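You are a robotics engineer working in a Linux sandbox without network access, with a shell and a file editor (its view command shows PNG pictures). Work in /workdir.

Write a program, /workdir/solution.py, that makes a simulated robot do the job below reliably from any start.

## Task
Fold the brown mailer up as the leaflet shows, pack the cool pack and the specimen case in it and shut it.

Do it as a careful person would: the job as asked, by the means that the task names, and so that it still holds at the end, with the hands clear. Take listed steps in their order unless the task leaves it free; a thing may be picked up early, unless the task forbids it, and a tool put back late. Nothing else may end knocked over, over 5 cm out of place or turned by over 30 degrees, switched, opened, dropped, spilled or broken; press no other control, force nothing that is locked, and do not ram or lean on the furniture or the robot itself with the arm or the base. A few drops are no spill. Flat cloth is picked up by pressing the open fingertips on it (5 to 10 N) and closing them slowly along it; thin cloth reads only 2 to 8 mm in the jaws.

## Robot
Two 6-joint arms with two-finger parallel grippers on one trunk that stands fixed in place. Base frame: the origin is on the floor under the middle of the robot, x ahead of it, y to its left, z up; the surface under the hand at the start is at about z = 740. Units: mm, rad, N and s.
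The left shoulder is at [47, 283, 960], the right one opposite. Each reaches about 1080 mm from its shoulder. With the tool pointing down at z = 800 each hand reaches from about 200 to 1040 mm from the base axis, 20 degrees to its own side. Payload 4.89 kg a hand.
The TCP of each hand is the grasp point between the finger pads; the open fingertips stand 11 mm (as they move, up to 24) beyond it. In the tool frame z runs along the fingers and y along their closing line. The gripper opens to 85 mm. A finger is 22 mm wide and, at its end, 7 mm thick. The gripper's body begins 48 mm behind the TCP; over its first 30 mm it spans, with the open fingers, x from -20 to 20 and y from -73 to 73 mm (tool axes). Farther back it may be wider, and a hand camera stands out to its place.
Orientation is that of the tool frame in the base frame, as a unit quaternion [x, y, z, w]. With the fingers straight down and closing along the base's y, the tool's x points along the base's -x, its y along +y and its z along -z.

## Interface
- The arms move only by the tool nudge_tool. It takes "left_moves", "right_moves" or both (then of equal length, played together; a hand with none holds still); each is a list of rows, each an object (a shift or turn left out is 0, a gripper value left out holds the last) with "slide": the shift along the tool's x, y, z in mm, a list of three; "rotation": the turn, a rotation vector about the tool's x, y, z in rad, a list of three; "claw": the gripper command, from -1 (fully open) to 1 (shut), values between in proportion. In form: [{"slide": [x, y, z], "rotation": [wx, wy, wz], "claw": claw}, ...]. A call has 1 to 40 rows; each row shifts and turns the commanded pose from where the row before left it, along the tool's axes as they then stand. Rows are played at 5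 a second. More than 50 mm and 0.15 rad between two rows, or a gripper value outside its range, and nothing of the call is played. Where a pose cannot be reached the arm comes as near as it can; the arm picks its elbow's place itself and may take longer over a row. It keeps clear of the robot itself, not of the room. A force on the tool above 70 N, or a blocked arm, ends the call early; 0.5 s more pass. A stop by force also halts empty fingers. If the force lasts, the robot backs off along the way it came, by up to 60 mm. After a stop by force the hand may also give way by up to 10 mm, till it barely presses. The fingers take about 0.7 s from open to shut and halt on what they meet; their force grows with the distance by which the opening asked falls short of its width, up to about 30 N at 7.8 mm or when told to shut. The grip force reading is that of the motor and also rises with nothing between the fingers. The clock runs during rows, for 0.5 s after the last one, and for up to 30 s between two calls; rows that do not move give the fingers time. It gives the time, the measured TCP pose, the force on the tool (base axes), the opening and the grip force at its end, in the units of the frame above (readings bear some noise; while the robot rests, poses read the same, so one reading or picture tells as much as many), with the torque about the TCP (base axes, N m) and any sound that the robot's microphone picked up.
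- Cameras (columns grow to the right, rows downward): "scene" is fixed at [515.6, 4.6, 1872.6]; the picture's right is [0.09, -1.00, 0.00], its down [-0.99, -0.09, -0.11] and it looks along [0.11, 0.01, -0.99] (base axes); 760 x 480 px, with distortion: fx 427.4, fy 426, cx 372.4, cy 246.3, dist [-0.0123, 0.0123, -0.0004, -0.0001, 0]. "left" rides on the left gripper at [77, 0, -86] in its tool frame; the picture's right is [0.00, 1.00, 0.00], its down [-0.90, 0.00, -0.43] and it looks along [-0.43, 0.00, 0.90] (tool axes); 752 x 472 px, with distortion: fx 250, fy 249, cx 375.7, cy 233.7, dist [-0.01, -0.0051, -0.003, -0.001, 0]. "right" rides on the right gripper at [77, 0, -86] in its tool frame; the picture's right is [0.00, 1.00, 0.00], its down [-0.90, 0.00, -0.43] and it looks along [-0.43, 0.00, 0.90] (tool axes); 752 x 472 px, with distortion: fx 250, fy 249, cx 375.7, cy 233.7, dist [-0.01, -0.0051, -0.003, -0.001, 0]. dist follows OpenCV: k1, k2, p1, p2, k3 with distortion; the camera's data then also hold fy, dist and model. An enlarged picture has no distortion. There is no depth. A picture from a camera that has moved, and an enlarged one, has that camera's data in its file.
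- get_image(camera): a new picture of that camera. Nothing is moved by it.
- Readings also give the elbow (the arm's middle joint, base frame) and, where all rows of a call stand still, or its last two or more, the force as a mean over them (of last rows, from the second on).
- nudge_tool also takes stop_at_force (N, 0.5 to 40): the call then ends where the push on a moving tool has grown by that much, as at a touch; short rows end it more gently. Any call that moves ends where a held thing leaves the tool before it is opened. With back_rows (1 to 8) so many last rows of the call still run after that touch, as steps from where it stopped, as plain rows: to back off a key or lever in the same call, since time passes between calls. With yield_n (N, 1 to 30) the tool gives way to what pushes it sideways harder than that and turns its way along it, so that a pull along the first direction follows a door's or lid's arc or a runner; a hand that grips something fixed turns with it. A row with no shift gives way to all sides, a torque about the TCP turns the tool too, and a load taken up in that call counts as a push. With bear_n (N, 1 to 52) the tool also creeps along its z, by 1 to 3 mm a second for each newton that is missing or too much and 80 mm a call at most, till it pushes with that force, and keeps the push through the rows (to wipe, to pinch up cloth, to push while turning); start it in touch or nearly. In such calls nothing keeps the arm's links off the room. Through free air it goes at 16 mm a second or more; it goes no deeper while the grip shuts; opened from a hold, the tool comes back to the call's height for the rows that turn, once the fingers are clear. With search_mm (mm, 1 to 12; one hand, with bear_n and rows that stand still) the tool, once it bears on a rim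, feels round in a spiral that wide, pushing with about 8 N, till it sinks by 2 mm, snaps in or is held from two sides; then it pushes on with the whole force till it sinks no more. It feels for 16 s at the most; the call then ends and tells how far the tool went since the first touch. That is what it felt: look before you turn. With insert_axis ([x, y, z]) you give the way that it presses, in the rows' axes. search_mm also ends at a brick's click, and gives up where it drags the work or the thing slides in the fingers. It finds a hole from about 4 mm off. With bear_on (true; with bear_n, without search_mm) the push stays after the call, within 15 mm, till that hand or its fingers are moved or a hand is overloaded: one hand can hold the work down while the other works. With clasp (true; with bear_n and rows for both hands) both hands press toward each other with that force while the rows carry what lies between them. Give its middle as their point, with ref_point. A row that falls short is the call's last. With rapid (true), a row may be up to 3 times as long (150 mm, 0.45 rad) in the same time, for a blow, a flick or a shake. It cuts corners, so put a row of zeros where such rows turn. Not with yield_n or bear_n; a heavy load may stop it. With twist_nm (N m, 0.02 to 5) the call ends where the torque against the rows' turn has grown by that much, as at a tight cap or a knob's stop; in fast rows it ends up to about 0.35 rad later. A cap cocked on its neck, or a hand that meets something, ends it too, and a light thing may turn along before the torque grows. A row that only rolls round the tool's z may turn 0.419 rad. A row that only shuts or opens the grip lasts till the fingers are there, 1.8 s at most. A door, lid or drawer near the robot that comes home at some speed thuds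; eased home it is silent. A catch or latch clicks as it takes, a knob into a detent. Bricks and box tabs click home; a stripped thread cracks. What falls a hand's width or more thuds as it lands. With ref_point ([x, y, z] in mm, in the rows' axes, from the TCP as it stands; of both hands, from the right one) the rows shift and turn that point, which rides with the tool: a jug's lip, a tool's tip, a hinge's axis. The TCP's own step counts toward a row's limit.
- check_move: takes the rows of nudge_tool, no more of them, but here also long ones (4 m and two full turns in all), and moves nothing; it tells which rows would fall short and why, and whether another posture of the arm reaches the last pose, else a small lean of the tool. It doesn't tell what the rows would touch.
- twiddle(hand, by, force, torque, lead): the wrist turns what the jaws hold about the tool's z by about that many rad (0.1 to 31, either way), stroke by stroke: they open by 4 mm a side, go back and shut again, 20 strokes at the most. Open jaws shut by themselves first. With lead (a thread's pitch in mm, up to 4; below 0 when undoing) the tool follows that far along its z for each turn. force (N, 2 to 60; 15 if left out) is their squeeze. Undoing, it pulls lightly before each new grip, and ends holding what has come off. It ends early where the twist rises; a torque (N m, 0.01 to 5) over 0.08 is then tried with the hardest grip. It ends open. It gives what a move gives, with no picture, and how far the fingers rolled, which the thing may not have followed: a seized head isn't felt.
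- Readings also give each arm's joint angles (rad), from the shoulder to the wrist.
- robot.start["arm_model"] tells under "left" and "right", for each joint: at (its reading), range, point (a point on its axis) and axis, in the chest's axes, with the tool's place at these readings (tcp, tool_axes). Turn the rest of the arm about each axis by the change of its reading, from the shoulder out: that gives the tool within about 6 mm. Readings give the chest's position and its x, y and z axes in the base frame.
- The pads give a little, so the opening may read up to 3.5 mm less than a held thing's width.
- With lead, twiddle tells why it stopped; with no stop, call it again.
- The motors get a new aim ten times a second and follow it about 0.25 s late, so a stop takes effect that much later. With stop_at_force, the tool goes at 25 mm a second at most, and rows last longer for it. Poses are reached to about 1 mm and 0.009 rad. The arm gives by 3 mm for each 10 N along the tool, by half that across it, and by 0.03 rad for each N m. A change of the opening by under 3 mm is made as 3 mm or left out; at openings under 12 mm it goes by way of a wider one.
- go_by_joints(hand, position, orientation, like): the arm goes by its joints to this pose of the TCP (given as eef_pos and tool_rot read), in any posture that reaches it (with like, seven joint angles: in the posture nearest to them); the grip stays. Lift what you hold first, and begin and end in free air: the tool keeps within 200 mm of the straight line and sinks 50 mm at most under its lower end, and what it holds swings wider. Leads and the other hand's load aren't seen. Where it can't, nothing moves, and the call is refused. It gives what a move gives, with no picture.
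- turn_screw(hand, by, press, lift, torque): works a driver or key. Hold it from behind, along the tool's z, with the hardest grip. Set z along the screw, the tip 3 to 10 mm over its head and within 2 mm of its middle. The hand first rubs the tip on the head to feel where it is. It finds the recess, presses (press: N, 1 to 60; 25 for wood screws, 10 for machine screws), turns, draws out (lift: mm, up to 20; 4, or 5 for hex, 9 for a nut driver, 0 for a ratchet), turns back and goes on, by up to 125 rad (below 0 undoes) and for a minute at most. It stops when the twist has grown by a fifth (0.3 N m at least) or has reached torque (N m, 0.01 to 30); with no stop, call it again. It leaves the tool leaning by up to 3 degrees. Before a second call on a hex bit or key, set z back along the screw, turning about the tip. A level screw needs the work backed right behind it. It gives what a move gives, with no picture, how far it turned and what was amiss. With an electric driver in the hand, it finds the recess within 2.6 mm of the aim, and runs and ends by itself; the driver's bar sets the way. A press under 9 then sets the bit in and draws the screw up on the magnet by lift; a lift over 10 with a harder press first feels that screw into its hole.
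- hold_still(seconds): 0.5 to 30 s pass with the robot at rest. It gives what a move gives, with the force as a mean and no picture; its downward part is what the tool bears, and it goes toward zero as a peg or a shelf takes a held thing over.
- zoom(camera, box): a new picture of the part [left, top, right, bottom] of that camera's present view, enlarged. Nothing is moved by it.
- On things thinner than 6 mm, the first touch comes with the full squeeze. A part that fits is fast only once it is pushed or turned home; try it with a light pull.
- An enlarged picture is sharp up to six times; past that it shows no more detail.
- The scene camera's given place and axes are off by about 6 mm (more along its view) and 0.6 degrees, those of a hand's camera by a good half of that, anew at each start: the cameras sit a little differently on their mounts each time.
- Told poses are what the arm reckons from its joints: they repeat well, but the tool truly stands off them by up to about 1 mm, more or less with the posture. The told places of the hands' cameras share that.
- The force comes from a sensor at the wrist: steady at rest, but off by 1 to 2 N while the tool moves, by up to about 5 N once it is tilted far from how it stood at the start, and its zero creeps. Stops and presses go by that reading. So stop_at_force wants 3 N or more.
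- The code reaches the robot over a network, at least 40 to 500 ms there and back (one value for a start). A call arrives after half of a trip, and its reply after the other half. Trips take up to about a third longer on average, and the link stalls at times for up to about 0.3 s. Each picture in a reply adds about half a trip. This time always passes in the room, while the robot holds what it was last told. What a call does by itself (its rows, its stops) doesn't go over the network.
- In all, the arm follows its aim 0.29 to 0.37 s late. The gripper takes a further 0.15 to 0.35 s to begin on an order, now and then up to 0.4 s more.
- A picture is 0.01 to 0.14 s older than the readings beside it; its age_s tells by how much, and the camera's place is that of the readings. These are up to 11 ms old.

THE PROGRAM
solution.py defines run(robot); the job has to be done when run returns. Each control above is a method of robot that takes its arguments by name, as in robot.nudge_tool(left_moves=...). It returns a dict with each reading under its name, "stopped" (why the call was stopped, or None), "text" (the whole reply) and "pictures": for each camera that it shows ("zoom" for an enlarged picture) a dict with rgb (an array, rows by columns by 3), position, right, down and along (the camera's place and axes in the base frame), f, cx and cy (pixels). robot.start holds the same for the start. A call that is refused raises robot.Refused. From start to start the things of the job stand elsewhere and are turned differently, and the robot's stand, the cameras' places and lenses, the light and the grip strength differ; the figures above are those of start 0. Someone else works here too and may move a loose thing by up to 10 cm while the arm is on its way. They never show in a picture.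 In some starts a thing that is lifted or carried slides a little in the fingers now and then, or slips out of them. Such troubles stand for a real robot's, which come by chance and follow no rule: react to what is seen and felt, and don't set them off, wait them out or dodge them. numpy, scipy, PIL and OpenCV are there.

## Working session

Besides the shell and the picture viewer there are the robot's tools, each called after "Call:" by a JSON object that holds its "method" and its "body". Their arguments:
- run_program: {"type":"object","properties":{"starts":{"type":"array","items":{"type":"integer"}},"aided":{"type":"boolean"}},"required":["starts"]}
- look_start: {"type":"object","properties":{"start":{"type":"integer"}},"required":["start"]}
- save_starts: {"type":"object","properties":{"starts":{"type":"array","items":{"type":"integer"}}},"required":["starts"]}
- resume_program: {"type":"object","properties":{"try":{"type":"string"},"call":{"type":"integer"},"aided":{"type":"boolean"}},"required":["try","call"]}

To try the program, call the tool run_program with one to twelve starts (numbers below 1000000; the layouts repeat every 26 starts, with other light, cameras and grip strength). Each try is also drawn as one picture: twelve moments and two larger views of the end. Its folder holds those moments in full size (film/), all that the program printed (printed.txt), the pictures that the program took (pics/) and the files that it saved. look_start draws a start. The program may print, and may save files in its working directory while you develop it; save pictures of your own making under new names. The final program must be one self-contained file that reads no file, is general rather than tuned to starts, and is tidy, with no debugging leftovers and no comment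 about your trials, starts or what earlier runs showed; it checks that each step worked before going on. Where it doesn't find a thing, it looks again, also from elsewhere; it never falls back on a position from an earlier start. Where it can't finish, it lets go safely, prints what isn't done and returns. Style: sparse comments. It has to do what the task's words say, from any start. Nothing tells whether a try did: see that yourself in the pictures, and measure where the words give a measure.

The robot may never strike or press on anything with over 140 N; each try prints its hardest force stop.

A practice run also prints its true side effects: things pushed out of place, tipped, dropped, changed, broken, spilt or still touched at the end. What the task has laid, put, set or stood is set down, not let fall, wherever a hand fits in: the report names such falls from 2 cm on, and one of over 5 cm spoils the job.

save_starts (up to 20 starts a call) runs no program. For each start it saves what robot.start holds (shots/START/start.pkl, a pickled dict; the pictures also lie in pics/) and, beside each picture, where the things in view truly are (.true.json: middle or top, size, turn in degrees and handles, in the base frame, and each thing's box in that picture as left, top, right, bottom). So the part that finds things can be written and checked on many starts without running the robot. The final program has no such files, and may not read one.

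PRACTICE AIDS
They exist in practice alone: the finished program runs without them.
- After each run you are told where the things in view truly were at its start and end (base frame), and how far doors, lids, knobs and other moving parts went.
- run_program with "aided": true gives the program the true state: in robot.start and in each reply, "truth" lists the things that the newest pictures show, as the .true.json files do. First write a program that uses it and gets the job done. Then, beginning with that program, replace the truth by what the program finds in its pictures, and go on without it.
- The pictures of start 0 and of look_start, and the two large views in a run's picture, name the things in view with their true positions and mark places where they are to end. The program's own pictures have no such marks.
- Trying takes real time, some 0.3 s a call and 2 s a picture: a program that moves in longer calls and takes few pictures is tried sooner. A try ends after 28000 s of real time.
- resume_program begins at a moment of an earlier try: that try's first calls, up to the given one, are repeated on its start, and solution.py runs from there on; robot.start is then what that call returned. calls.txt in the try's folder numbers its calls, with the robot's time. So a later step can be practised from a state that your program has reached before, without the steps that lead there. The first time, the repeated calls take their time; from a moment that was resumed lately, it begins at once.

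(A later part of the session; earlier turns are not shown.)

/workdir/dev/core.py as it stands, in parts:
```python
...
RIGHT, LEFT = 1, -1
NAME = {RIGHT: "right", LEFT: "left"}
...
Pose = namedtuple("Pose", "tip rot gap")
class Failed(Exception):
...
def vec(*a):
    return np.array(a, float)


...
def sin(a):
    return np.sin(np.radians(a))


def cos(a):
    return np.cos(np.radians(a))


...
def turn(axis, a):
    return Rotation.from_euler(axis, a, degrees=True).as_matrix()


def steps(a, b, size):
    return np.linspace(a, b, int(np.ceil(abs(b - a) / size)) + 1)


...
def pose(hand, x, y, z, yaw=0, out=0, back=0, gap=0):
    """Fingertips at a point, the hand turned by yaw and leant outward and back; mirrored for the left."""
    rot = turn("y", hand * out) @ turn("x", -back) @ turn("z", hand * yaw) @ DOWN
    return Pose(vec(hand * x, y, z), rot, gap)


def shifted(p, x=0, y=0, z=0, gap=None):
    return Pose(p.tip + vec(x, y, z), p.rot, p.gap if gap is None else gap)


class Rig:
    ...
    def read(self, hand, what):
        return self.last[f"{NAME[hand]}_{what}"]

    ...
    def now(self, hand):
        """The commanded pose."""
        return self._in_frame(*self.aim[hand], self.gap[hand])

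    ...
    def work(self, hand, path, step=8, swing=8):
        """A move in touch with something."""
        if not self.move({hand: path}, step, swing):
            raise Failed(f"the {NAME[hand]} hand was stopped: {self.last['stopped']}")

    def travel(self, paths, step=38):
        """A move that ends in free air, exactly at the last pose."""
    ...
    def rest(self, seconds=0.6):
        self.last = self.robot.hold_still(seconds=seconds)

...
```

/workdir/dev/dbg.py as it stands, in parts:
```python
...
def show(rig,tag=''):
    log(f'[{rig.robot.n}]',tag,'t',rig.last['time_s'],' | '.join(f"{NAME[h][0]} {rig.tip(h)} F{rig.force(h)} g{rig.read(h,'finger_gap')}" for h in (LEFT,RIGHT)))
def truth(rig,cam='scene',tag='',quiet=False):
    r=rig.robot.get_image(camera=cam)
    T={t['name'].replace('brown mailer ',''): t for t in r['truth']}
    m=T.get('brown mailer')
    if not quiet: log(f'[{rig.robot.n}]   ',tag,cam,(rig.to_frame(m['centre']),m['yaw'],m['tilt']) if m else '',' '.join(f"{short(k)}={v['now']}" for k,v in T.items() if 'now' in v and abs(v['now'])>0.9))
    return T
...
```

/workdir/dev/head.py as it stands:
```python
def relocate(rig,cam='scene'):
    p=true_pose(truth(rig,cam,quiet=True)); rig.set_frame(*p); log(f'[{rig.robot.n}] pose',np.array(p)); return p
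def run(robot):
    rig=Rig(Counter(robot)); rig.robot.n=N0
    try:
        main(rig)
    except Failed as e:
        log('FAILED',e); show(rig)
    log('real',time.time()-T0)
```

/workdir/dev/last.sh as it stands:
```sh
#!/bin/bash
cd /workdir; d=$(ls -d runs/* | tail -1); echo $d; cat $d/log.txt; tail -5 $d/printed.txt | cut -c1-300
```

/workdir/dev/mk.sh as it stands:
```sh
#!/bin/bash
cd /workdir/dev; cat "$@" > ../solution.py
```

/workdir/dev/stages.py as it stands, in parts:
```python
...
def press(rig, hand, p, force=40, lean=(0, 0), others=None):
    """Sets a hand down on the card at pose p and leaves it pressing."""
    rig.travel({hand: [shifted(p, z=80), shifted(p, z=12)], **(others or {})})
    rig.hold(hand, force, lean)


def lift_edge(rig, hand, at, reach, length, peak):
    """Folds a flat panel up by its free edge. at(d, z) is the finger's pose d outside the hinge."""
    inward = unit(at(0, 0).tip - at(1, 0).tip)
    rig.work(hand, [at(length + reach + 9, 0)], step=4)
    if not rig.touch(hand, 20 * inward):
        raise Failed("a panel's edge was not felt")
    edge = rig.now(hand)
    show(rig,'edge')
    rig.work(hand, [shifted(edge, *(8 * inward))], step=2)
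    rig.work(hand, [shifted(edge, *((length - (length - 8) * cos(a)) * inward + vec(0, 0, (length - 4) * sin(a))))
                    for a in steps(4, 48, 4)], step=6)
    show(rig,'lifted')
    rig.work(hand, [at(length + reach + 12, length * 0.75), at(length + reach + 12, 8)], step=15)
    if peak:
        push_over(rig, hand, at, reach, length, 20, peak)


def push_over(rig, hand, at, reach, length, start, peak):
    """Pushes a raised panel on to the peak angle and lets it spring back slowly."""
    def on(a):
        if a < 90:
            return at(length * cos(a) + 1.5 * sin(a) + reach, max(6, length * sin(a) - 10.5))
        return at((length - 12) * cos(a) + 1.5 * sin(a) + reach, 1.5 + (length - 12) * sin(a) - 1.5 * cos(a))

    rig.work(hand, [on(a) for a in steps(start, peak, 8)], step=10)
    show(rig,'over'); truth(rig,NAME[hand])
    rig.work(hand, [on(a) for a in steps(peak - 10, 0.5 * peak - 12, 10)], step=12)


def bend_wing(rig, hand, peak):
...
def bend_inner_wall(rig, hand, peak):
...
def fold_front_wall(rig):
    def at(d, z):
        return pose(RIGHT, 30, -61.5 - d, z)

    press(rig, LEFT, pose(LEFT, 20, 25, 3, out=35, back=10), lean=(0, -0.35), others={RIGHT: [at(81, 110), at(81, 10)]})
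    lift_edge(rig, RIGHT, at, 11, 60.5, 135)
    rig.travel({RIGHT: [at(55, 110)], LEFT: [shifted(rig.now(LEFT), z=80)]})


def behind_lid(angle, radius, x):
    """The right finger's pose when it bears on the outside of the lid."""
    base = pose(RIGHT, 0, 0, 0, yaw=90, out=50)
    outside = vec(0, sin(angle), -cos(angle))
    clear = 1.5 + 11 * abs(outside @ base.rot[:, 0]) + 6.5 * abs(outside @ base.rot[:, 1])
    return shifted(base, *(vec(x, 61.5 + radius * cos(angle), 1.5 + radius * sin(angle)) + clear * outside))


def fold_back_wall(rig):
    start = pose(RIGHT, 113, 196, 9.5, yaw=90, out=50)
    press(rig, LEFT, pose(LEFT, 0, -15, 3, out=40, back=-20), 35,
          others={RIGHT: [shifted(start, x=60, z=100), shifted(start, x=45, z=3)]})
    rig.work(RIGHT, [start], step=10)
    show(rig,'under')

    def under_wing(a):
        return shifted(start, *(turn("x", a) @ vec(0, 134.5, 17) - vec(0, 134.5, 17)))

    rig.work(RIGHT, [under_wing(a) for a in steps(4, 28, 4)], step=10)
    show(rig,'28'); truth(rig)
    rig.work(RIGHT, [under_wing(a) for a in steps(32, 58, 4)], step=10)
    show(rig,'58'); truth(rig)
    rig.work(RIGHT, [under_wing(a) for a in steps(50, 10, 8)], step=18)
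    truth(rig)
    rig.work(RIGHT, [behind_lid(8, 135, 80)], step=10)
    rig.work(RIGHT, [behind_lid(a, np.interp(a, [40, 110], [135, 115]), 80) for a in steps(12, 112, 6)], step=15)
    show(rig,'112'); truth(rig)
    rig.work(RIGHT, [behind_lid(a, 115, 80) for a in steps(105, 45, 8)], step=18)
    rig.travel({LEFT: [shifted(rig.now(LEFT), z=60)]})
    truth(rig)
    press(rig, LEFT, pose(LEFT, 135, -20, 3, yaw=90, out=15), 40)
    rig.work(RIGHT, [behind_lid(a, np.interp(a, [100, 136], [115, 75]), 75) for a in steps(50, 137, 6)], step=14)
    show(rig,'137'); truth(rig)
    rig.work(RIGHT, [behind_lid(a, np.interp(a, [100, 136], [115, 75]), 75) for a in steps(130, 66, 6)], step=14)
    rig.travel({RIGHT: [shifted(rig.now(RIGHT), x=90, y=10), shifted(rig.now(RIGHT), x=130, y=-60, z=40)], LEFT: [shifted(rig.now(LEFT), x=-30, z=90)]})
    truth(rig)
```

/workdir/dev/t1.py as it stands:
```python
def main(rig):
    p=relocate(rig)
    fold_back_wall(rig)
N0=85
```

Call:
{"method": "resume_program", "body": {"try": "017_start0", "call": 85, "aided": true}}

```text
start 0: the program ran to its end; ended at 170 s after 26 calls; force stops 0; side effects: none; picture: runs/018_start0/film.png
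truly, at the start (base frame, mm): brown mailer middle [743.0, 31.0, 741.0], turned -96.0 degrees; cool pack middle [784.0, 419.0, 749.0], turned -119.0 degrees; brown mailer inside top [747.0, 31.0, 743.0], turned -96.0 degrees; specimen case middle [597.0, -372.0, 749.0], turned -109.0 degrees; brown mailer right inner wall middle [723.0, -164.0, 741.0], turned to 0.0 degrees (shut 90.0, open 0.0); brown mailer right wall top middle [726.0, -131.0, 741.0], turned to 0.0 degrees (shut 90.0, open 0.0); brown mailer right outer wall middle [730.0, -97.0, 741.0], turned to 0.0 degrees (shut 90.0, open 0.0); brown mailer right front ear middle [640.0, -81.0, 741.0], turned to -0.0 degrees (shut 90.0, open 0.0); brown mailer right back ear middle [820.0, -100.0, 741.0], turned to 0.0 degrees (shut 90.0, open 0.0); brown mailer left front ear middle [665.0, 162.0, 741.0], turned to -0.0 degrees (shut 90.0, open 0.0); brown mailer right lid wing middle [914.0, -97.0, 741.0], turned to 0.0 degrees (shut 90.0, open 0.0); brown mailer left inner wall middle [763.0, 226.0, 741.0], turned to 0.0 degrees (shut 90.0, open 0.0); brown mailer left wall top middle [760.0, 193.0, 741.0], turned to 0.0 degrees (shut 90.0, open 0.0); brown mailer front wall middle [652.0, 40.0, 741.0], turned to 0.0 degrees (shut 90.0, open 0.0); brown mailer left outer wall middle [756.0, 159.0, 741.0], turned to 0.0 degrees (shut 90.0, open 0.0); brown mailer back wall middle [835.0, 21.0, 741.0], turned to -0.0 degrees (shut 90.0, open 0.0)
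truly, at the end (base frame, mm): brown mailer middle [635.0, 4.0, 742.0], turned -91.0 degrees; cool pack middle [784.0, 419.0, 749.0], turned -119.0 degrees; brown mailer inside top [639.0, 4.0, 743.0], turned -91.0 degrees; specimen case middle [597.0, -372.0, 749.0], turned -109.0 degrees; brown mailer left inner wall middle [639.0, 191.0, 764.0], turned to 45.6 degrees (shut 90.0, open 0.0); brown mailer left wall top middle [639.0, 167.0, 742.0], turned to 1.2 degrees (shut 90.0, open 0.0); brown mailer left outer wall middle [638.0, 133.0, 742.0], turned to -0.0 degrees (shut 90.0, open 0.0); brown mailer left front ear middle [547.0, 129.0, 742.0], turned to 0.1 degrees (shut 90.0, open 0.0); brown mailer right inner wall middle [630.0, -183.0, 763.0], turned to 43.9 degrees (shut 90.0, open 0.0); brown mailer left back ear middle [728.0, 125.0, 742.0], turned to 0.1 degrees (shut 90.0, open 0.0); brown mailer right wall top middle [631.0, -158.0, 742.0], turned to 1.2 degrees (shut 90.0, open 0.0); brown mailer right back ear middle [723.0, -120.0, 742.0], turned to 0.1 degrees (shut 90.0, open 0.0); brown mailer right outer wall middle [632.0, -124.0, 742.0], turned to -0.0 degrees (shut 90.0, open 0.0); brown mailer front wall middle [543.0, 7.0, 742.0], turned to 0.0 degrees (shut 90.0, open 0.0); brown mailer right lid wing middle [816.0, -106.0, 754.0], turned to 34.2 degrees (shut 90.0, open 0.0); brown mailer back wall middle [727.0, 2.0, 742.0], turned to 0.0 degrees (shut 90.0, open 0.0)
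truly, parts that move: brown mailer right inner wall turns from 90 (shut) to 0 (open) degrees: 0 at the start, 0 to 91.2 on the way, 43.9 at the end; brown mailer right wall top turns from 90 (shut) to 0 (open) degrees: 0 at the start, -0.1 to 13.4 on the way, 1.2 at the end; brown mailer right outer wall turns from 90 (shut) to 0 (open) degrees: 0 at the start, 0 to 2.1 on the way, -0 at the end; brown mailer right front ear turns from 90 (shut) to 0 (open) degrees: -0 at the start, -0 to 0.1 on the way, 0.1 at the end; brown mailer right back ear turns from 90 (shut) to 0 (open) degrees: 0 at the start, 0 to 0.1 on the way, 0.1 at the end; brown mailer left front ear turns from 90 (shut) to 0 (open) degrees: -0 at the start, -0 to 0.1 on the way, 0.1 at the end; brown mailer right lid wing turns from 90 (shut) to 0 (open) degrees: 0 at the start, 0 to 93.4 on the way, 34.2 at the end; brown mailer left inner wall turns from 90 (shut) to 0 (open) degrees: 0 at the start, 0 to 94.1 on the way, 45.6 at the end
```

```bash
/workdir/dev/last.sh
```

```text
runs/018_start0
[86] pose [634.7   3.  -91.5]
[89] under t 135.6 l [ -0.7 -14.5   7.8] F[-0.6 -2.7 36.2] g0.0 | r [113.3 195.7   9.5] F[ 0.1  0.5 -1.7] g0.0
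[90] 28 t 137.6 l [ -0.7 -14.5   7.8] F[-1.2 -2.5 35.8] g0.0 | r [113.1 171.   70.8] F[-0.1  0.6 -1.8] g0.0
[91]     scene (array([-0. ,  0.3,  1. ]), -91.0, 0) rlw=45.4 lwt=1.3 liw=45.6
[92] 58 t 140.0 l [ -0.7 -14.4   7.8] F[-1.7 -2.6 36. ] g0.0 | r [112.9 117.1 115.3] F[ 0.2  0.7 -1.7] g0.0
[93]     scene (array([-0. ,  0.3,  1. ]), -91.0, 0) rlw=45.4 lwt=1.3 riw=43.9 liw=45.6
[95]     scene (array([-0. ,  0.3,  1. ]), -91.0, 0) rlw=32.4 lwt=1.3
[97] 112 t 149.1 l [ -0.7 -14.3   7.8] F[-1.4 -2.  35.8] g0.0 | r [ 79.4  26.9 112.3] F[ 0.2  0.7 -1.5] g0.0
[98]     scene (array([-0. ,  0.3,  1. ]), -91.0, 0) riw=43.9 rwt=1.2 lwt=1.3 liw=45.6 rlw=34.2
[102]     scene (array([-0. ,  0.3,  2. ]), -91.0, 0) rlw=34.2 lwt=1.3
[106] 137 t 164.3 l [-135.4  -19.9    5.4] F[-0.8 -9.4 40.4] g0.0 | r [74.9 13.7 61.7] F[-0.   0.4 -1.1] g0.0
[107]     scene (array([-0. ,  0.3,  2. ]), -91.0, 0) lwt=1.3 liw=45.6 rwt=1.2 riw=43.9
[111]     scene (array([-1. ,  0.3,  2. ]), -91.0, 0) liw=45.6 lwt=1.2 riw=43.9 rwt=1.2 rlw=34.2
real 263.9950497150421
```

```bash
cd /workdir/dev; python3 - <<'EOF'
s=open('stages.py').read()
a=s.index('def fold_back_wall'); b=s.index("    rig.work(RIGHT, [behind_lid(a, np.interp(a, [40, 110]")
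s=s[:a]+'''def by_outer_finger(hand, x, y, z, out, gap):
    """Jaws closing across the box, the outer finger's inner tip at a point."""
    return pose(hand, x - gap / 2 * cos(out), y, z + gap / 2 * sin(out), out=out, gap=gap)


def turned(p, axis, point, angle):
    rot = turn(axis, angle)
    return Pose(point + rot @ (p.tip - point), rot @ p.rot, p.gap)


def fold_back_wall(rig):
    hinge = vec(0, 61.5, 1.5)
    press(rig, LEFT, pose(LEFT, 0, -15, 3, out=40, back=-20), 35,
          others={RIGHT: [by_outer_finger(RIGHT, 185, 196, 110, 48, 60), by_outer_finger(RIGHT, 165, 196, 8, 48, 60)]})
    fork = by_outer_finger(RIGHT, 97, 196, 7, 48, 13)
    rig.work(RIGHT, [by_outer_finger(RIGHT, 97, 196, 7, 48, 60)], step=12)
    rig.work(RIGHT, [fork], step=4)
    show(rig,'under')
    rig.work(RIGHT, [turned(fork, "x", hinge, a) for a in steps(3, 58, 4)], step=10)
    show(rig,'58'); truth(rig)
    rig.work(RIGHT, [turned(fork, "x", hinge, a) for a in steps(52, 22, 6)], step=18)
    rig.travel({RIGHT: [turned(by_outer_finger(RIGHT, 97 + 65 * sin(48), 196, 7 + 65 * cos(48), 48, 13), "x", hinge, 22),
                        behind_lid(20, 135, 190), behind_lid(9, 135, 175)]})
    truth(rig)
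    rig.work(RIGHT, [behind_lid(9, 135, 80)], step=15)
'''+s[b:]
open('stages.py','w').write(s)
EOF
./mk.sh core.py dbg.py stages.py head.py t1.py
```

```text
(no output)
```

Call:
{"method": "resume_program", "body": {"try": "017_start0", "call": 85, "aided": true}}

```text
start 0: the program ran to its end; ended at 174 s after 25 calls; force stops 0; side effects: none; picture: runs/019_start0/film.png
truly, at the start (base frame, mm): brown mailer middle [743.0, 31.0, 741.0], turned -96.0 degrees; cool pack middle [784.0, 419.0, 749.0], turned -119.0 degrees; brown mailer inside top [747.0, 31.0, 743.0], turned -96.0 degrees; specimen case middle [597.0, -372.0, 749.0], turned -109.0 degrees; brown mailer right inner wall middle [723.0, -164.0, 741.0], turned to 0.0 degrees (shut 90.0, open 0.0); brown mailer right wall top middle [726.0, -131.0, 741.0], turned to 0.0 degrees (shut 90.0, open 0.0); brown mailer right outer wall middle [730.0, -97.0, 741.0], turned to 0.0 degrees (shut 90.0, open 0.0); brown mailer right front ear middle [640.0, -81.0, 741.0], turned to -0.0 degrees (shut 90.0, open 0.0); brown mailer right back ear middle [820.0, -100.0, 741.0], turned to 0.0 degrees (shut 90.0, open 0.0); brown mailer left front ear middle [665.0, 162.0, 741.0], turned to -0.0 degrees (shut 90.0, open 0.0); brown mailer right lid wing middle [914.0, -97.0, 741.0], turned to 0.0 degrees (shut 90.0, open 0.0); brown mailer left inner wall middle [763.0, 226.0, 741.0], turned to 0.0 degrees (shut 90.0, open 0.0); brown mailer left wall top middle [760.0, 193.0, 741.0], turned to 0.0 degrees (shut 90.0, open 0.0); brown mailer front wall middle [652.0, 40.0, 741.0], turned to 0.0 degrees (shut 90.0, open 0.0); brown mailer left outer wall middle [756.0, 159.0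, 741.0], turned to 0.0 degrees (shut 90.0, open 0.0); brown mailer back wall middle [835.0, 21.0, 741.0], turned to -0.0 degrees (shut 90.0, open 0.0)
truly, at the end (base frame, mm): brown mailer middle [635.0, 4.0, 742.0], turned -91.0 degrees; cool pack middle [784.0, 419.0, 749.0], turned -119.0 degrees; brown mailer inside top [639.0, 4.0, 743.0], turned -91.0 degrees; specimen case middle [597.0, -372.0, 749.0], turned -109.0 degrees; brown mailer left inner wall middle [639.0, 191.0, 764.0], turned to 45.6 degrees (shut 90.0, open 0.0); brown mailer left wall top middle [639.0, 167.0, 742.0], turned to 1.2 degrees (shut 90.0, open 0.0); brown mailer left outer wall middle [638.0, 133.0, 742.0], turned to -0.0 degrees (shut 90.0, open 0.0); brown mailer left front ear middle [547.0, 129.0, 742.0], turned to 0.1 degrees (shut 90.0, open 0.0); brown mailer right inner wall middle [631.0, -183.0, 763.0], turned to 43.9 degrees (shut 90.0, open 0.0); brown mailer left back ear middle [728.0, 125.0, 742.0], turned to 0.1 degrees (shut 90.0, open 0.0); brown mailer right wall top middle [631.0, -158.0, 742.0], turned to 1.2 degrees (shut 90.0, open 0.0); brown mailer right back ear middle [723.0, -120.0, 742.0], turned to 0.1 degrees (shut 90.0, open 0.0); brown mailer right outer wall middle [632.0, -125.0, 742.0], turned to -0.0 degrees (shut 90.0, open 0.0); brown mailer front wall middle [543.0, 7.0, 742.0], turned to 0.0 degrees (shut 90.0, open 0.0); brown mailer right lid wing middle [816.0, -97.0, 762.0], turned to 62.3 degrees (shut 90.0, open 0.0); brown mailer back wall middle [727.0, 2.0, 742.0], turned to 0.1 degrees (shut 90.0, open 0.0)
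truly, parts that move: brown mailer right inner wall turns from 90 (shut) to 0 (open) degrees: 0 at the start, 0 to 43.9 on the way, 43.9 at the end; brown mailer right wall top turns from 90 (shut) to 0 (open) degrees: 0 at the start, 0 to 1.2 on the way, 1.2 at the end; brown mailer right outer wall turns from 90 (shut) to 0 (open) degrees: 0 at the start, 0 to 0 on the way, -0 at the end; brown mailer right front ear turns from 90 (shut) to 0 (open) degrees: -0 at the start, -0 to 0.1 on the way, 0.1 at the end; brown mailer right back ear turns from 90 (shut) to 0 (open) degrees: 0 at the start, 0 to 0.1 on the way, 0.1 at the end; brown mailer left front ear turns from 90 (shut) to 0 (open) degrees: -0 at the start, -0 to 0.1 on the way, 0.1 at the end; brown mailer right lid wing turns from 90 (shut) to 0 (open) degrees: 0 at the start, 0 to 125.7 on the way, 62.3 at the end; brown mailer left inner wall turns from 90 (shut) to 0 (open) degrees: 0 at the start, 0 to 45.6 on the way, 45.6 at the end
```

```bash
/workdir/dev/last.sh
```

```text
runs/019_start0
[86] pose [634.7   3.  -91.5]
[90] under t 138.8 l [ -0.7 -14.3   7.8] F[-1.7 -3.5 36.2] g0.0 | r [ 92.4 195.6  13.2] F[-0.1  0.2 -1. ] g12.9
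[91] 58 t 142.5 l [ -0.7 -14.2   7.8] F[-2.  -3.5 36.1] g0.0 | r [ 92.2 123.3 122.2] F[-0.4  1.1 -3.4] g12.9
[92]     scene (array([-0. ,  0.3,  1. ]), -91.0, 0) rlw=45.4 lwt=1.3 riw=43.9 liw=45.6
[95]     scene (array([-0. ,  0.3,  1. ]), -91.0, 0) rlw=45.4 lwt=1.3 liw=45.6 rwt=1.2
[97] 112 t 154.1 l [ -0.7 -14.1   7.8] F[-1.6 -2.8 35.8] g0.0 | r [ 79.   27.6 111.8] F[-0.   0.4 -2.3] g0.0
[98]     scene (array([-0. ,  0.3,  1. ]), -91.0, 0) riw=43.9 rwt=1.2 lwt=1.3 liw=45.6
[102]     scene (array([-0. ,  0.3,  1. ]), -91.0, 0) rlw=62.3 lwt=1.2
[105] 137 t 168.1 l [-135.1  -19.2    5.6] F[ -0.8 -10.7  40.6] g0.0 | r [74.4 14.3 61.4] F[-0.3  0.4 -1.6] g0.0
[106]     scene (array([-0. ,  0.3,  2. ]), -91.0, 0) liw=45.6 rwt=1.2 riw=43.9 rlw=62.3
[110]     scene (array([-1. ,  0.3,  2. ]), -91.0, 0) liw=45.6 lwt=1.2 riw=43.9 rwt=1.2 rlw=62.3
real 82.22498512268066
```

```bash
cd /workdir/dev
python3 - <<'EOF'
s=open('stages.py').read()
s=s.replace("""    fork = by_outer_finger(RIGHT, 97, 196, 7, 48, 13)
    rig.work(RIGHT, [by_outer_finger(RIGHT, 97, 196, 7, 48, 60)], step=12)
    rig.work(RIGHT, [fork], step=4)
""","""    fork = shifted(by_outer_finger(RIGHT, 100, 196, 11, 48, 3), gap=0)
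    rig.work(RIGHT, [by_outer_finger(RIGHT, 102, 196, 8, 48, 60)], step=12)
    rig.work(RIGHT, [shifted(fork, gap=20), fork, fork, fork, fork], step=4)
""")
s=s.replace("""    rig.travel({RIGHT: [turned(by_outer_finger(RIGHT, 97 + 65 * sin(48), 196, 7 + 65 * cos(48), 48, 13), "x", hinge, 22),""",
"""    rig.work(RIGHT, [turned(shifted(fork, gap=24), "x", hinge, 22)] * 3)
    rig.travel({RIGHT: [turned(shifted(fork, 60 * sin(48), 0, 60 * cos(48), gap=24), "x", hinge, 22),""")
s=s.replace("show(rig,'58'); truth(rig)","show(rig,'58')\n    if truth(rig).get('back wall',{'now':50})['now']<20: raise Failed('no lift')")
open('stages.py','w').write(s)
EOF
./mk.sh core.py dbg.py stages.py head.py t1.py
```

```text
(no output)
```

Call:
{"method": "resume_program", "body": {"try": "017_start0", "call": 85, "aided": true}}

```text
start 0: the program ran to its end; ended at 178 s after 26 calls; force stops 0; side effects: none; picture: runs/020_start0/film.png
truly, at the start (base frame, mm): brown mailer middle [743.0, 31.0, 741.0], turned -96.0 degrees; cool pack middle [784.0, 419.0, 749.0], turned -119.0 degrees; brown mailer inside top [747.0, 31.0, 743.0], turned -96.0 degrees; specimen case middle [597.0, -372.0, 749.0], turned -109.0 degrees; brown mailer right inner wall middle [723.0, -164.0, 741.0], turned to 0.0 degrees (shut 90.0, open 0.0); brown mailer right wall top middle [726.0, -131.0, 741.0], turned to 0.0 degrees (shut 90.0, open 0.0); brown mailer right outer wall middle [730.0, -97.0, 741.0], turned to 0.0 degrees (shut 90.0, open 0.0); brown mailer right front ear middle [640.0, -81.0, 741.0], turned to -0.0 degrees (shut 90.0, open 0.0); brown mailer right back ear middle [820.0, -100.0, 741.0], turned to 0.0 degrees (shut 90.0, open 0.0); brown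 mailer left front ear middle [665.0, 162.0, 741.0], turned to -0.0 degrees (shut 90.0, open 0.0); brown mailer right lid wing middle [914.0, -97.0, 741.0], turned to 0.0 degrees (shut 90.0, open 0.0); brown mailer left inner wall middle [763.0, 226.0, 741.0], turned to 0.0 degrees (shut 90.0, open 0.0); brown mailer left wall top middle [760.0, 193.0, 741.0], turned to 0.0 degrees (shut 90.0, open 0.0); brown mailer front wall middle [652.0, 40.0, 741.0], turned to 0.0 degrees (shut 90.0, open 0.0); brown mailer left outer wall middle [756.0, 159.0, 741.0], turned to 0.0 degrees (shut 90.0, open 0.0); brown mailer back wall middle [835.0, 21.0, 741.0], turned to -0.0 degrees (shut 90.0, open 0.0)
truly, at the end (base frame, mm): brown mailer middle [633.0, 7.0, 742.0], turned -92.0 degrees; cool pack middle [784.0, 419.0, 749.0], turned -119.0 degrees; brown mailer inside top [637.0, 7.0, 743.0], turned -92.0 degrees; specimen case middle [597.0, -372.0, 749.0], turned -109.0 degrees; brown mailer left inner wall middle [638.0, 194.0, 764.0], turned to 45.5 degrees (shut 90.0, open 0.0); brown mailer left wall top middle [637.0, 170.0, 742.0], turned to 1.2 degrees (shut 90.0, open 0.0); brown mailer left outer wall middle [636.0, 136.0, 741.0], turned to -0.0 degrees (shut 90.0, open 0.0); brown mailer left back ear middle [712.0, 128.0, 767.0], turned to 0.0 degrees (shut 90.0, open 0.0); brown mailer right lid wing middle [734.0, -98.0, 857.0], turned to 45.5 degrees (shut 90.0, open 0.0); brown mailer left front ear middle [546.0, 132.0, 742.0], turned to 1.3 degrees (shut 90.0, open 0.0); brown mailer left lid wing middle [759.0, 113.0, 847.0], turned to -11.3 degrees (shut 90.0, open 0.0); brown mailer right inner wall middle [627.0, -180.0, 763.0], turned to 43.8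 degrees (shut 90.0, open 0.0); brown mailer right back ear middle [704.0, -117.0, 767.0], turned to 0.1 degrees (shut 90.0, open 0.0); brown mailer right wall top middle [628.0, -155.0, 742.0], turned to 1.2 degrees (shut 90.0, open 0.0); brown mailer right outer wall middle [629.0, -121.0, 741.0], turned to -0.0 degrees (shut 90.0, open 0.0); brown mailer back wall middle [709.0, 5.0, 768.0], turned to 61.4 degrees (shut 90.0, open 0.0)
truly, parts that move: brown mailer right inner wall turns from 90 (shut) to 0 (open) degrees: 0 at the start, 0 to 43.9 on the way, 43.8 at the end; brown mailer right wall top turns from 90 (shut) to 0 (open) degrees: 0 at the start, 0 to 1.2 on the way, 1.2 at the end; brown mailer right outer wall turns from 90 (shut) to 0 (open) degrees: 0 at the start, 0 to 0 on the way, -0 at the end; brown mailer right front ear turns from 90 (shut) to 0 (open) degrees: -0 at the start, -0 to 0.1 on the way, 0.1 at the end; brown mailer right back ear turns from 90 (shut) to 0 (open) degrees: 0 at the start, 0 to 0.1 on the way, 0.1 at the end; brown mailer left front ear turns from 90 (shut) to 0 (open) degrees: -0 at the start, -0 to 1.4 on the way, 1.3 at the end; brown mailer right lid wing turns from 90 (shut) to 0 (open) degrees: 0 at the start, 0 to 50.3 on the way, 45.5 at the end; brown mailer left inner wall turns from 90 (shut) to 0 (open) degrees: 0 at the start, 0 to 45.6 on the way, 45.5 at the end
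```

```bash
/workdir/dev/last.sh
```

```text
runs/020_start0
[86] pose [634.7   3.  -91.5]
[90] under t 140.8 l [ -0.6 -14.5   7.8] F[-1.6 -3.2 36.1] g0.0 | r [ 98.6 195.6  12.9] F[-2.5  2.4  0.6] g2.7
[91] 58 t 144.4 l [ -0.6 -14.3   7.8] F[-1.6 -2.8 35.6] g0.0 | r [ 99.2 123.6 120.8] F[ -1.2   0.7 -10.4] g2.7
[92]     scene (array([-0. ,  0.3,  2. ]), -91.0, 0) rlw=42.7 bw=57.1 lid=1.2 lwt=1.3
[96]     scene (array([-0. ,  0.3,  1. ]), -91.0, 0) rlw=41.9 bw=21.5 lwt=1.3 liw=45.6 rwt=1.2
[98] 112 t 158.7 l [ -0.7 -14.    7.8] F[-1.8 -2.9 35.8] g0.0 | r [ 80.   28.7 111.9] F[ 1.2  1.9 -1.5] g0.0
[99]     scene (array([-0. ,  0.3,  1. ]), -91.0, 0) rlw=45.6 bw=108.9 lid=6.9 llw=42.2 riw=43.9
[103]     scene (array([-1. , -0.7,  2. ]), -91.0, 0) rlw=49.6 lid=1.0 bw=50.7 lwt=1.2 llw=42.2
[106] 137 t 172.3 l [-135.4  -19.2    5.5] F[-0.8 -9.5 40. ] g0.0 | r [76.2 15.4 63.5] F[3.2 2.5 2.7] g0.0
[107]     scene (array([-3. , -1.7,  1. ]), -92.0, 0) rlw=45.5 liw=45.5 lfe=1.4 llw=-58.3 rwt=1.2 lid=-4.5 riw=43.9 bw=133.4
[111]     scene (array([-4. , -1.8,  2. ]), -92.0, 0) liw=45.5 lwt=1.2 rlw=45.5 lfe=1.3 llw=-11.3 riw=43.8 rwt=1.2 bw=61.4
real 108.48461985588074
```

```bash
cd /workdir/dev; cat > t1.py <<'EOF'
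def main(rig):
    p=relocate(rig)
    def at(d, z):
        return pose(RIGHT, 30, -61.5 - d, z)
    length,reach=60.5,11
    def on(a):
        if a < 90:
            return at(length * cos(a) + 1.5 * sin(a) + reach, max(6, length * sin(a) - 10.5))
        return at((length - 12) * cos(a) + 1.5 * sin(a) + reach, 1.5 + (length - 12) * sin(a) - 1.5 * cos(a))
    press(rig, LEFT, pose(LEFT, 20, 25, 3, out=35, back=10), lean=(0, -0.35), others={RIGHT: [at(60, 110), on(45)]})
    for peak,dwell,st in ((135,0,10),(135,0,3),(135,12,10),(142,0,10),(150,0,10)):
        rig.work(RIGHT,[on(a) for a in steps(50,peak,8)],step=10)
        if dwell: rig.rest(dwell)
        truth(rig,'right',f'peak {peak} {dwell} {st}'); show(rig)
        rig.work(RIGHT,[on(a) for a in steps(peak-5,45,st)],step=12)
        truth(rig,'right','rest')
    rig.rest(15); truth(rig,'right','later')
N0=119
EOF
./mk.sh core.py dbg.py stages.py head.py t1.py; tail -1 ../runs/017_start0/calls.txt
```

```text
119 184.4 s get_image
```

Call:
{"method": "resume_program", "body": {"try": "017_start0", "call": 119, "aided": true}}

```text
start 0: the program ran to its end; ended at 250 s after 26 calls; force stops 0; side effects: specimen box is still touched; picture: runs/021_start0/film.png
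truly, at the start (base frame, mm): brown mailer middle [743.0, 31.0, 741.0], turned -96.0 degrees; cool pack middle [784.0, 419.0, 749.0], turned -119.0 degrees; brown mailer inside top [747.0, 31.0, 743.0], turned -96.0 degrees; specimen case middle [597.0, -372.0, 749.0], turned -109.0 degrees; brown mailer right inner wall middle [723.0, -164.0, 741.0], turned to 0.0 degrees (shut 90.0, open 0.0); brown mailer right wall top middle [726.0, -131.0, 741.0], turned to 0.0 degrees (shut 90.0, open 0.0); brown mailer right outer wall middle [730.0, -97.0, 741.0], turned to 0.0 degrees (shut 90.0, open 0.0); brown mailer right front ear middle [640.0, -81.0, 741.0], turned to -0.0 degrees (shut 90.0, open 0.0); brown mailer right back ear middle [820.0, -100.0, 741.0], turned to 0.0 degrees (shut 90.0, open 0.0); brown mailer left front ear middle [665.0, 162.0, 741.0], turned to -0.0 degrees (shut 90.0, open 0.0); brown mailer right lid wing middle [914.0, -97.0, 741.0], turned to 0.0 degrees (shut 90.0, open 0.0); brown mailer left inner wall middle [763.0, 226.0, 741.0], turned to 0.0 degrees (shut 90.0, open 0.0); brown mailer left wall top middle [760.0, 193.0, 741.0], turned to 0.0 degrees (shut 90.0, open 0.0); brown mailer front wall middle [652.0, 40.0, 741.0], turned to 0.0 degrees (shut 90.0, open 0.0); brown mailer left outer wall middle [756.0, 159.0, 741.0], turned to 0.0 degrees (shut 90.0, open 0.0); brown mailer back wall middle [835.0, 21.0, 741.0], turned to -0.0 degrees (shut 90.0, open 0.0)
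truly, at the end (base frame, mm): brown mailer middle [632.0, 5.0, 741.0], turned -91.0 degrees; cool pack middle [784.0, 419.0, 749.0], turned -119.0 degrees; brown mailer inside top [636.0, 5.0, 743.0], turned -91.0 degrees; specimen case middle [597.0, -372.0, 749.0], turned -109.0 degrees; brown mailer front wall middle [566.0, 6.0, 771.0], turned to 82.2 degrees (shut 90.0, open 0.0); brown mailer back wall middle [724.0, 4.0, 741.0], turned to 0.0 degrees (shut 90.0, open 0.0); brown mailer left outer wall middle [633.0, 134.0, 741.0], turned to 0.0 degrees (shut 90.0, open 0.0); brown mailer right front ear middle [562.0, -116.0, 770.0], turned to -5.9 degrees (shut 90.0, open 0.0); brown mailer left back ear middle [724.0, 126.0, 742.0], turned to 0.1 degrees (shut 90.0, open 0.0); brown mailer left front ear middle [565.0, 128.0, 770.0], turned to -5.9 degrees (shut 90.0, open 0.0); brown mailer left wall top middle [634.0, 168.0, 742.0], turned to 0.5 degrees (shut 90.0, open 0.0); brown mailer left inner wall middle [634.0, 196.0, 759.0], turned to 35.2 degrees (shut 90.0, open 0.0); brown mailer right outer wall middle [630.0, -124.0, 741.0], turned to 0.0 degrees (shut 90.0, open 0.0); brown mailer lid middle [814.0, 3.0, 741.0], turned to -0.0 degrees (shut 90.0, open 0.0); brown mailer right back ear middle [721.0, -118.0, 742.0], turned to 0.1 degrees (shut 90.0, open 0.0); brown mailer left lid wing middle [817.0, 107.0, 757.0], turned to 42.2 degrees (shut 90.0, open 0.0)
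truly, parts that move: brown mailer right inner wall turns from 90 (shut) to 0 (open) degrees: 0 at the start, 0 to 43.9 on the way, 43.9 at the end; brown mailer right wall top turns from 90 (shut) to 0 (open) degrees: 0 at the start, 0 to 1.2 on the way, 1.2 at the end; brown mailer right outer wall turns from 90 (shut) to 0 (open) degrees: 0 at the start, 0 to 0 on the way, 0 at the end; brown mailer right front ear turns from 90 (shut) to 0 (open) degrees: -0 at the start, -16.8 to 0.1 on the way, -5.9 at the end; brown mailer right back ear turns from 90 (shut) to 0 (open) degrees: 0 at the start, 0 to 0.1 on the way, 0.1 at the end; brown mailer left front ear turns from 90 (shut) to 0 (open) degrees: -0 at the start, -16.8 to 0.1 on the way, -5.9 at the end; brown mailer right lid wing turns from 90 (shut) to 0 (open) degrees: 0 at the start, 0 to 49 on the way, 49 at the end; brown mailer left inner wall turns from 90 (shut) to 0 (open) degrees: 0 at the start, 0 to 45.6 on the way, 35.2 at the end
```

```bash
/workdir/dev/last.sh
```

```text
runs/021_start0
[120] pose [632.3   5.  -90.9]
[124]    peak 135 0 10 right (array([ 0. , -0.3,  1. ]), -91.0, 0) fw=133.4 rwt=1.2 liw=35.2 riw=43.9
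[124]  t 190.7 l [-20.1  22.6   5.3] F[ 1.2  9.1 39.8] g0.0 | r [ 30.3 -39.8  38.1] F[ 0.8 -2.5  1.7] g0.0
[126]    rest right (array([ 0. , -0.3,  1. ]), -91.0, 0) fw=70.2 liw=35.2 llw=42.2
[128]    peak 135 0 3 right (array([ 0. , -0.3,  1. ]), -91.0, 0) fw=133.0 rwt=1.2 liw=35.2 riw=43.9
[128]  t 196.5 l [-20.1  22.5   5.3] F[ 1.   9.  40.1] g0.0 | r [ 30.5 -39.9  38.8] F[-0.9 -3.1  1.1] g0.0
[130]    rest right (array([ 0. , -0.3,  1. ]), -91.0, 0) fw=72.8 liw=35.2 llw=42.2
[133]    peak 135 12 10 right (array([ 0. , -0.3,  1. ]), -91.0, 0) fw=134.1 rwt=1.2 liw=35.2 riw=43.9
[133]  t 218.9 l [-20.2  22.3   5.3] F[ 0.7  8.2 39.8] g0.0 | r [ 29.9 -38.8  38.2] F[ 0.4 -2.5  1.1] g0.0
[135]    rest right (array([ 0. , -0.3,  1. ]), -91.0, 0) fw=79.6 liw=35.2 llw=42.2
[137]    peak 142 0 10 right (array([ 0. , -0.3,  1. ]), -91.0, 0) fw=138.8 rfe=-7.1 lfe=-7.1 rwt=1.2 liw=35.2 riw=43.9
[137]  t 225.0 l [-20.   22.1   5.7] F[ 0.9  8.7 39.3] g0.0 | r [ 30.2 -36.3  35.5] F[ 1.1 -7.4  4. ] g0.0
[139]    rest right (array([ 0. , -0.3,  1. ]), -91.0, 0) fw=80.6 rfe=-1.0 lfe=-1.0 liw=35.2 llw=42.2
[141]    peak 150 0 10 right (array([ 0. , -0.3,  1. ]), -91.0, 0) fw=143.3 rfe=-16.8 lfe=-16.8 rwt=1.2 liw=35.2
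[141]  t 231.4 l [-20.1  22.    5.7] F[ 1.3  9.1 38.7] g0.0 | r [ 30.1 -33.   32.4] F[-0.4 -8.8 10.6] g0.0
[143]    rest right (array([ 0. , -0.3,  1. ]), -91.0, 0) fw=82.2 rfe=-5.9 lfe=-5.9 liw=35.2 llw=42.2
[145]    later right (array([ 0. , -0.3,  1. ]), -91.0, 0) fw=82.2 rfe=-5.9 lfe=-5.9 liw=35.2 llw=42.2
real 264.6925480365753
```

```bash
cd /workdir/dev
sed -i 's/for peak,dwell,st in .*/for peak,dwell,st in ((135,25,10),(135,25,10),(135,30,10)):/; s/    rig.rest(15); truth.*//' t1.py; ./mk.sh core.py dbg.py stages.py head.py t1.py
```

```text
(no output)
```

Call:
{"method": "resume_program", "body": {"try": "017_start0", "call": 119, "aided": true}}

```text
start 0: the program ran to its end; ended at 287 s after 18 calls; force stops 0; side effects: specimen box is still touched; picture: runs/022_start0/film.png
truly, at the start (base frame, mm): brown mailer middle [743.0, 31.0, 741.0], turned -96.0 degrees; cool pack middle [784.0, 419.0, 749.0], turned -119.0 degrees; brown mailer inside top [747.0, 31.0, 743.0], turned -96.0 degrees; specimen case middle [597.0, -372.0, 749.0], turned -109.0 degrees; brown mailer right inner wall middle [723.0, -164.0, 741.0], turned to 0.0 degrees (shut 90.0, open 0.0); brown mailer right wall top middle [726.0, -131.0, 741.0], turned to 0.0 degrees (shut 90.0, open 0.0); brown mailer right outer wall middle [730.0, -97.0, 741.0], turned to 0.0 degrees (shut 90.0, open 0.0); brown mailer right front ear middle [640.0, -81.0, 741.0], turned to -0.0 degrees (shut 90.0, open 0.0); brown mailer right back ear middle [820.0, -100.0, 741.0], turned to 0.0 degrees (shut 90.0, open 0.0); brown mailer left front ear middle [665.0, 162.0, 741.0], turned to -0.0 degrees (shut 90.0, open 0.0); brown mailer right lid wing middle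 [914.0, -97.0, 741.0], turned to 0.0 degrees (shut 90.0, open 0.0); brown mailer left inner wall middle [763.0, 226.0, 741.0], turned to 0.0 degrees (shut 90.0, open 0.0); brown mailer left wall top middle [760.0, 193.0, 741.0], turned to 0.0 degrees (shut 90.0, open 0.0); brown mailer front wall middle [652.0, 40.0, 741.0], turned to 0.0 degrees (shut 90.0, open 0.0); brown mailer left outer wall middle [756.0, 159.0, 741.0], turned to 0.0 degrees (shut 90.0, open 0.0); brown mailer back wall middle [835.0, 21.0, 741.0], turned to -0.0 degrees (shut 90.0, open 0.0)
truly, at the end (base frame, mm): brown mailer middle [631.0, 5.0, 741.0], turned -91.0 degrees; cool pack middle [784.0, 419.0, 749.0], turned -119.0 degrees; brown mailer inside top [635.0, 5.0, 743.0], turned -91.0 degrees; specimen case middle [597.0, -372.0, 749.0], turned -109.0 degrees; brown mailer front wall middle [564.0, 6.0, 771.0], turned to 79.6 degrees (shut 90.0, open 0.0); brown mailer back wall middle [724.0, 4.0, 741.0], turned to 0.0 degrees (shut 90.0, open 0.0); brown mailer left outer wall middle [633.0, 134.0, 741.0], turned to 0.0 degrees (shut 90.0, open 0.0); brown mailer right front ear middle [563.0, -116.0, 770.0], turned to -0.0 degrees (shut 90.0, open 0.0); brown mailer left back ear middle [723.0, 127.0, 742.0], turned to 0.1 degrees (shut 90.0, open 0.0); brown mailer left front ear middle [566.0, 128.0, 770.0], turned to -0.0 degrees (shut 90.0, open 0.0); brown mailer left wall top middle [633.0, 168.0, 742.0], turned to 0.5 degrees (shut 90.0, open 0.0); brown mailer left inner wall middle [634.0, 196.0, 759.0], turned to 35.2 degrees (shut 90.0, open 0.0); brown mailer right outer wall middle [630.0, -124.0, 741.0], turned to 0.0 degrees (shut 90.0, open 0.0); brown mailer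 lid middle [814.0, 3.0, 741.0], turned to -0.0 degrees (shut 90.0, open 0.0); brown mailer right back ear middle [721.0, -118.0, 742.0], turned to 0.1 degrees (shut 90.0, open 0.0); brown mailer left lid wing middle [816.0, 107.0, 757.0], turned to 42.2 degrees (shut 90.0, open 0.0)
truly, parts that move: brown mailer right inner wall turns from 90 (shut) to 0 (open) degrees: 0 at the start, 0 to 43.9 on the way, 43.9 at the end; brown mailer right wall top turns from 90 (shut) to 0 (open) degrees: 0 at the start, 0 to 1.2 on the way, 1.1 at the end; brown mailer right outer wall turns from 90 (shut) to 0 (open) degrees: 0 at the start, 0 to 0 on the way, 0 at the end; brown mailer right front ear turns from 90 (shut) to 0 (open) degrees: -0 at the start, -0 to 0.1 on the way, -0 at the end; brown mailer right back ear turns from 90 (shut) to 0 (open) degrees: 0 at the start, 0 to 0.1 on the way, 0.1 at the end; brown mailer left front ear turns from 90 (shut) to 0 (open) degrees: -0 at the start, -0 to 0.1 on the way, -0 at the end; brown mailer right lid wing turns from 90 (shut) to 0 (open) degrees: 0 at the start, 0 to 0 on the way, 0 at the end; brown mailer left inner wall turns from 90 (shut) to 0 (open) degrees: 0 at the start, 0 to 35.2 on the way, 35.2 at the end
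```

```bash
/workdir/dev/last.sh
```

```text
runs/022_start0
[120] pose [632.3   5.  -90.9]
[125]    peak 135 25 10 right (array([ 0. , -0.3,  1. ]), -91.0, 0) fw=133.5 rwt=1.2 liw=35.2 riw=43.9
[125]  t 216.2 l [-20.2  22.2   5.3] F[ 1.   8.5 40. ] g0.0 | r [ 30.1 -40.2  38.1] F[-0.6 -2.6  1.3] g0.0
[127]    rest right (array([ 0. , -0.3,  1. ]), -91.0, 0) fw=79.3 liw=35.2 llw=42.2
[130]    peak 135 25 10 right (array([ 0. , -0.3,  1. ]), -91.0, 0) fw=134.0 rwt=1.2 liw=35.2 riw=43.9
[130]  t 247.7 l [-20.   21.8   5.6] F[ 0.7  7.9 40.4] g0.0 | r [ 30.4 -39.6  38. ] F[-1.2 -2.5  1.2] g0.0
[132]    rest right (array([ 0. , -0.3,  1. ]), -91.0, 0) fw=79.6 liw=35.2 llw=42.2
[135]    peak 135 30 10 right (array([ 0. , -1.3,  1. ]), -91.0, 0) fw=133.9 rwt=1.1 liw=35.2 riw=43.9
[135]  t 284.1 l [-20.1  21.6   5.6] F[ 0.   6.5 40.4] g0.0 | r [ 30.3 -39.7  38.6] F[ 0.4 -2.3  1.2] g0.0
[137]    rest right (array([ 0. , -1.3,  1. ]), -91.0, 0) fw=79.6 liw=35.2 llw=42.2
real 308.58966970443726
```

```bash
cd /workdir/dev
python3 - <<'EOF'
s=open('stages.py').read()
s=s.replace("def lift_edge(rig, hand, at, reach, length, peak):","def lift_edge(rig, hand, at, reach, length, peak, dwell=0):")
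s=s.replace("push_over(rig, hand, at, reach, length, 20, peak)","push_over(rig, hand, at, reach, length, 20, peak, dwell)")
s=s.replace("def push_over(rig, hand, at, reach, length, start, peak):","def push_over(rig, hand, at, reach, length, start, peak, dwell):")
s=s.replace("    show(rig,'over'); truth(rig,NAME[hand])\n","    if dwell:\n        rig.rest(dwell)\n")
s=s.replace("lift_edge(rig, RIGHT, at, 11, 60.5, 135)","lift_edge(rig, RIGHT, at, 11, 60.5, 136, 7)")
s=s.replace("    show(rig,'edge')\n","")
s=s.replace("""    show(rig,'58')
    if truth(rig).get('back wall',{'now':50})['now']<20: raise Failed('no lift')
""","")
s=s.replace("""behind_lid(9, 135, 175)]})
    truth(rig)
""","""behind_lid(9, 135, 175)]})
""")
s=s.replace("    show(rig,'112'); truth(rig)\n","").replace("""z=60)]})
    truth(rig)
    press(rig, LEFT, pose(LEFT, 135, -20, 3, yaw=90, out=15), 40)""","""z=60)]})
    press(rig, LEFT, pose(LEFT, 140, -15, 3, out=42), 35)""")
s=s.replace("for a in steps(50, 137, 6)], step=14)\n    show(rig,'137'); truth(rig)","for a in steps(50, 138, 6)], step=14)\n    rig.rest(7)\n    show(rig,'137'); truth(rig)")
s+='''def fold_ear(rig, hand, end, peak=152):
    """Sweeps an ear round; end is -1 for the front wall's and 1 for the back wall's."""
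    def at(a, off=0, lift=0):
        lean = 25 * (end > 0)
        base = pose(hand, 0, 0, 0, out=lean * cos(0.6 * max(a, 0)), back=-lean * sin(0.6 * max(a, 0)))
        along, outside = vec(hand * cos(a), -end * sin(a), 0), vec(hand * sin(a), end * cos(a), 0)
        clear = 1.5 + 11 * abs(outside[1]) + 6.5 * abs(outside[0]) + off
        return shifted(base, *(vec(hand * 95, end * 68, 26 + lift) + 40 * along + clear * outside))

    rig.travel({hand: [at(0, 18, 75), at(0, 18)]})
    rig.work(hand, [at(a) for a in steps(0, peak, 10)], step=12)
    rig.rest(4)
    show(rig,'ear'); truth(rig,NAME[hand])
    rig.work(hand, [at(a) for a in steps(peak - 10, 75, 12)], step=12)
    rig.travel({hand: [at(75, 6), at(75, 10, 75)]})


def fold_ears(rig, hand):
    press(rig, -hand, pose(-hand, 133, -10, 3, yaw=90, out=15), 30)
    fold_ear(rig, hand, 1)
    fold_ear(rig, hand, -1)
    rig.travel({-hand: [shifted(rig.now(-hand), z=110)]})


def by_inner_finger(hand, x, y, z, out, gap):
    """Jaws closing across the box, the inner finger's back tip at a point."""
    return pose(hand, x + (gap / 2 + 7) * cos(out), y, z - (gap / 2 + 7) * sin(out), out=out, gap=gap)


def roll_side(rig, hand):
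    y = -8

    def under(a, bend, s, out, gap):
        d = a + bend
        return by_inner_finger(hand, 98 + 68 * cos(a) + s * cos(d) + 1.5 * sin(d), y,
                               1.5 + 68 * sin(a) + s * sin(d) - 1.5 * cos(d), out, gap)

    start = under(0, 42, 28, 52, 0)
    press(rig, -hand, pose(-hand, 15, -5, 3, out=24), 35,
          others={hand: [shifted(start, hand * 70, z=90), shifted(start, hand * 55, z=0)]})
    rig.work(hand, [start, under(3, 58, 30, 50, 0), under(15, 62, 33, 42, 0), under(30, 62, 38, 30, 0)], step=8)
    show(rig,'30'); truth(rig,NAME[hand])
    rig.work(hand, [under(45, 62, 41, 20, 0), under(60, 62, 43, 20, 5), under(75, 62, 44, 20, 25), under(90, 65, 45, 20, 55)], step=8)
    show(rig,'90'); truth(rig,NAME[hand])
    rig.work(hand, [by_inner_finger(hand, 50, y, 68, 20, 55), by_inner_finger(hand, 48, y, 52, 15, 50)], step=5)
    show(rig,'over'); truth(rig,NAME[hand])
    rig.work(hand, [by_inner_finger(hand, 48, y, 35, 8, 46), by_inner_finger(hand, 49, y, 22, 0, 44)], step=5)
    show(rig,'down'); truth(rig,NAME[hand])
    rig.work(hand, [by_outer_finger(hand, 100, y, 18, 0, 25)], step=2)
    show(rig,'25'); truth(rig,NAME[hand])
    shut = pose(hand, 94.5, y, 18)
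    rig.work(hand, [by_outer_finger(hand, 100, y, 18, 0, 12), shut, shut, shut], step=2)
    show(rig,'shut'); truth(rig,NAME[hand])
    rig.work(hand, [shifted(shut, gap=40)] * 3)
    rig.travel({hand: [shifted(shut, z=90, gap=40)]})
    truth(rig,NAME[hand])


'''
open('stages.py','w').write(s)
EOF
cat > t1.py <<'EOF'
def main(rig):
    p=relocate(rig)
    rig.travel({h:[pose(h,200,0,160)] for h in NAME})
    for h in (LEFT,RIGHT):
        bend_wing(rig,h,92)
    p=relocate(rig)
    fold_back_wall(rig)
    p=relocate(rig)
    for h in (RIGHT,LEFT):
        bend_inner_wall(rig,h,92)
    p=relocate(rig)
    fold_front_wall(rig)
    p=relocate(rig)
    fold_ears(rig,RIGHT)
    truth(rig)
    fold_ears(rig,LEFT)
    truth(rig)
N0=30
EOF
./mk.sh core.py dbg.py stages.py head.py t1.py
```

```text
(no output)
```

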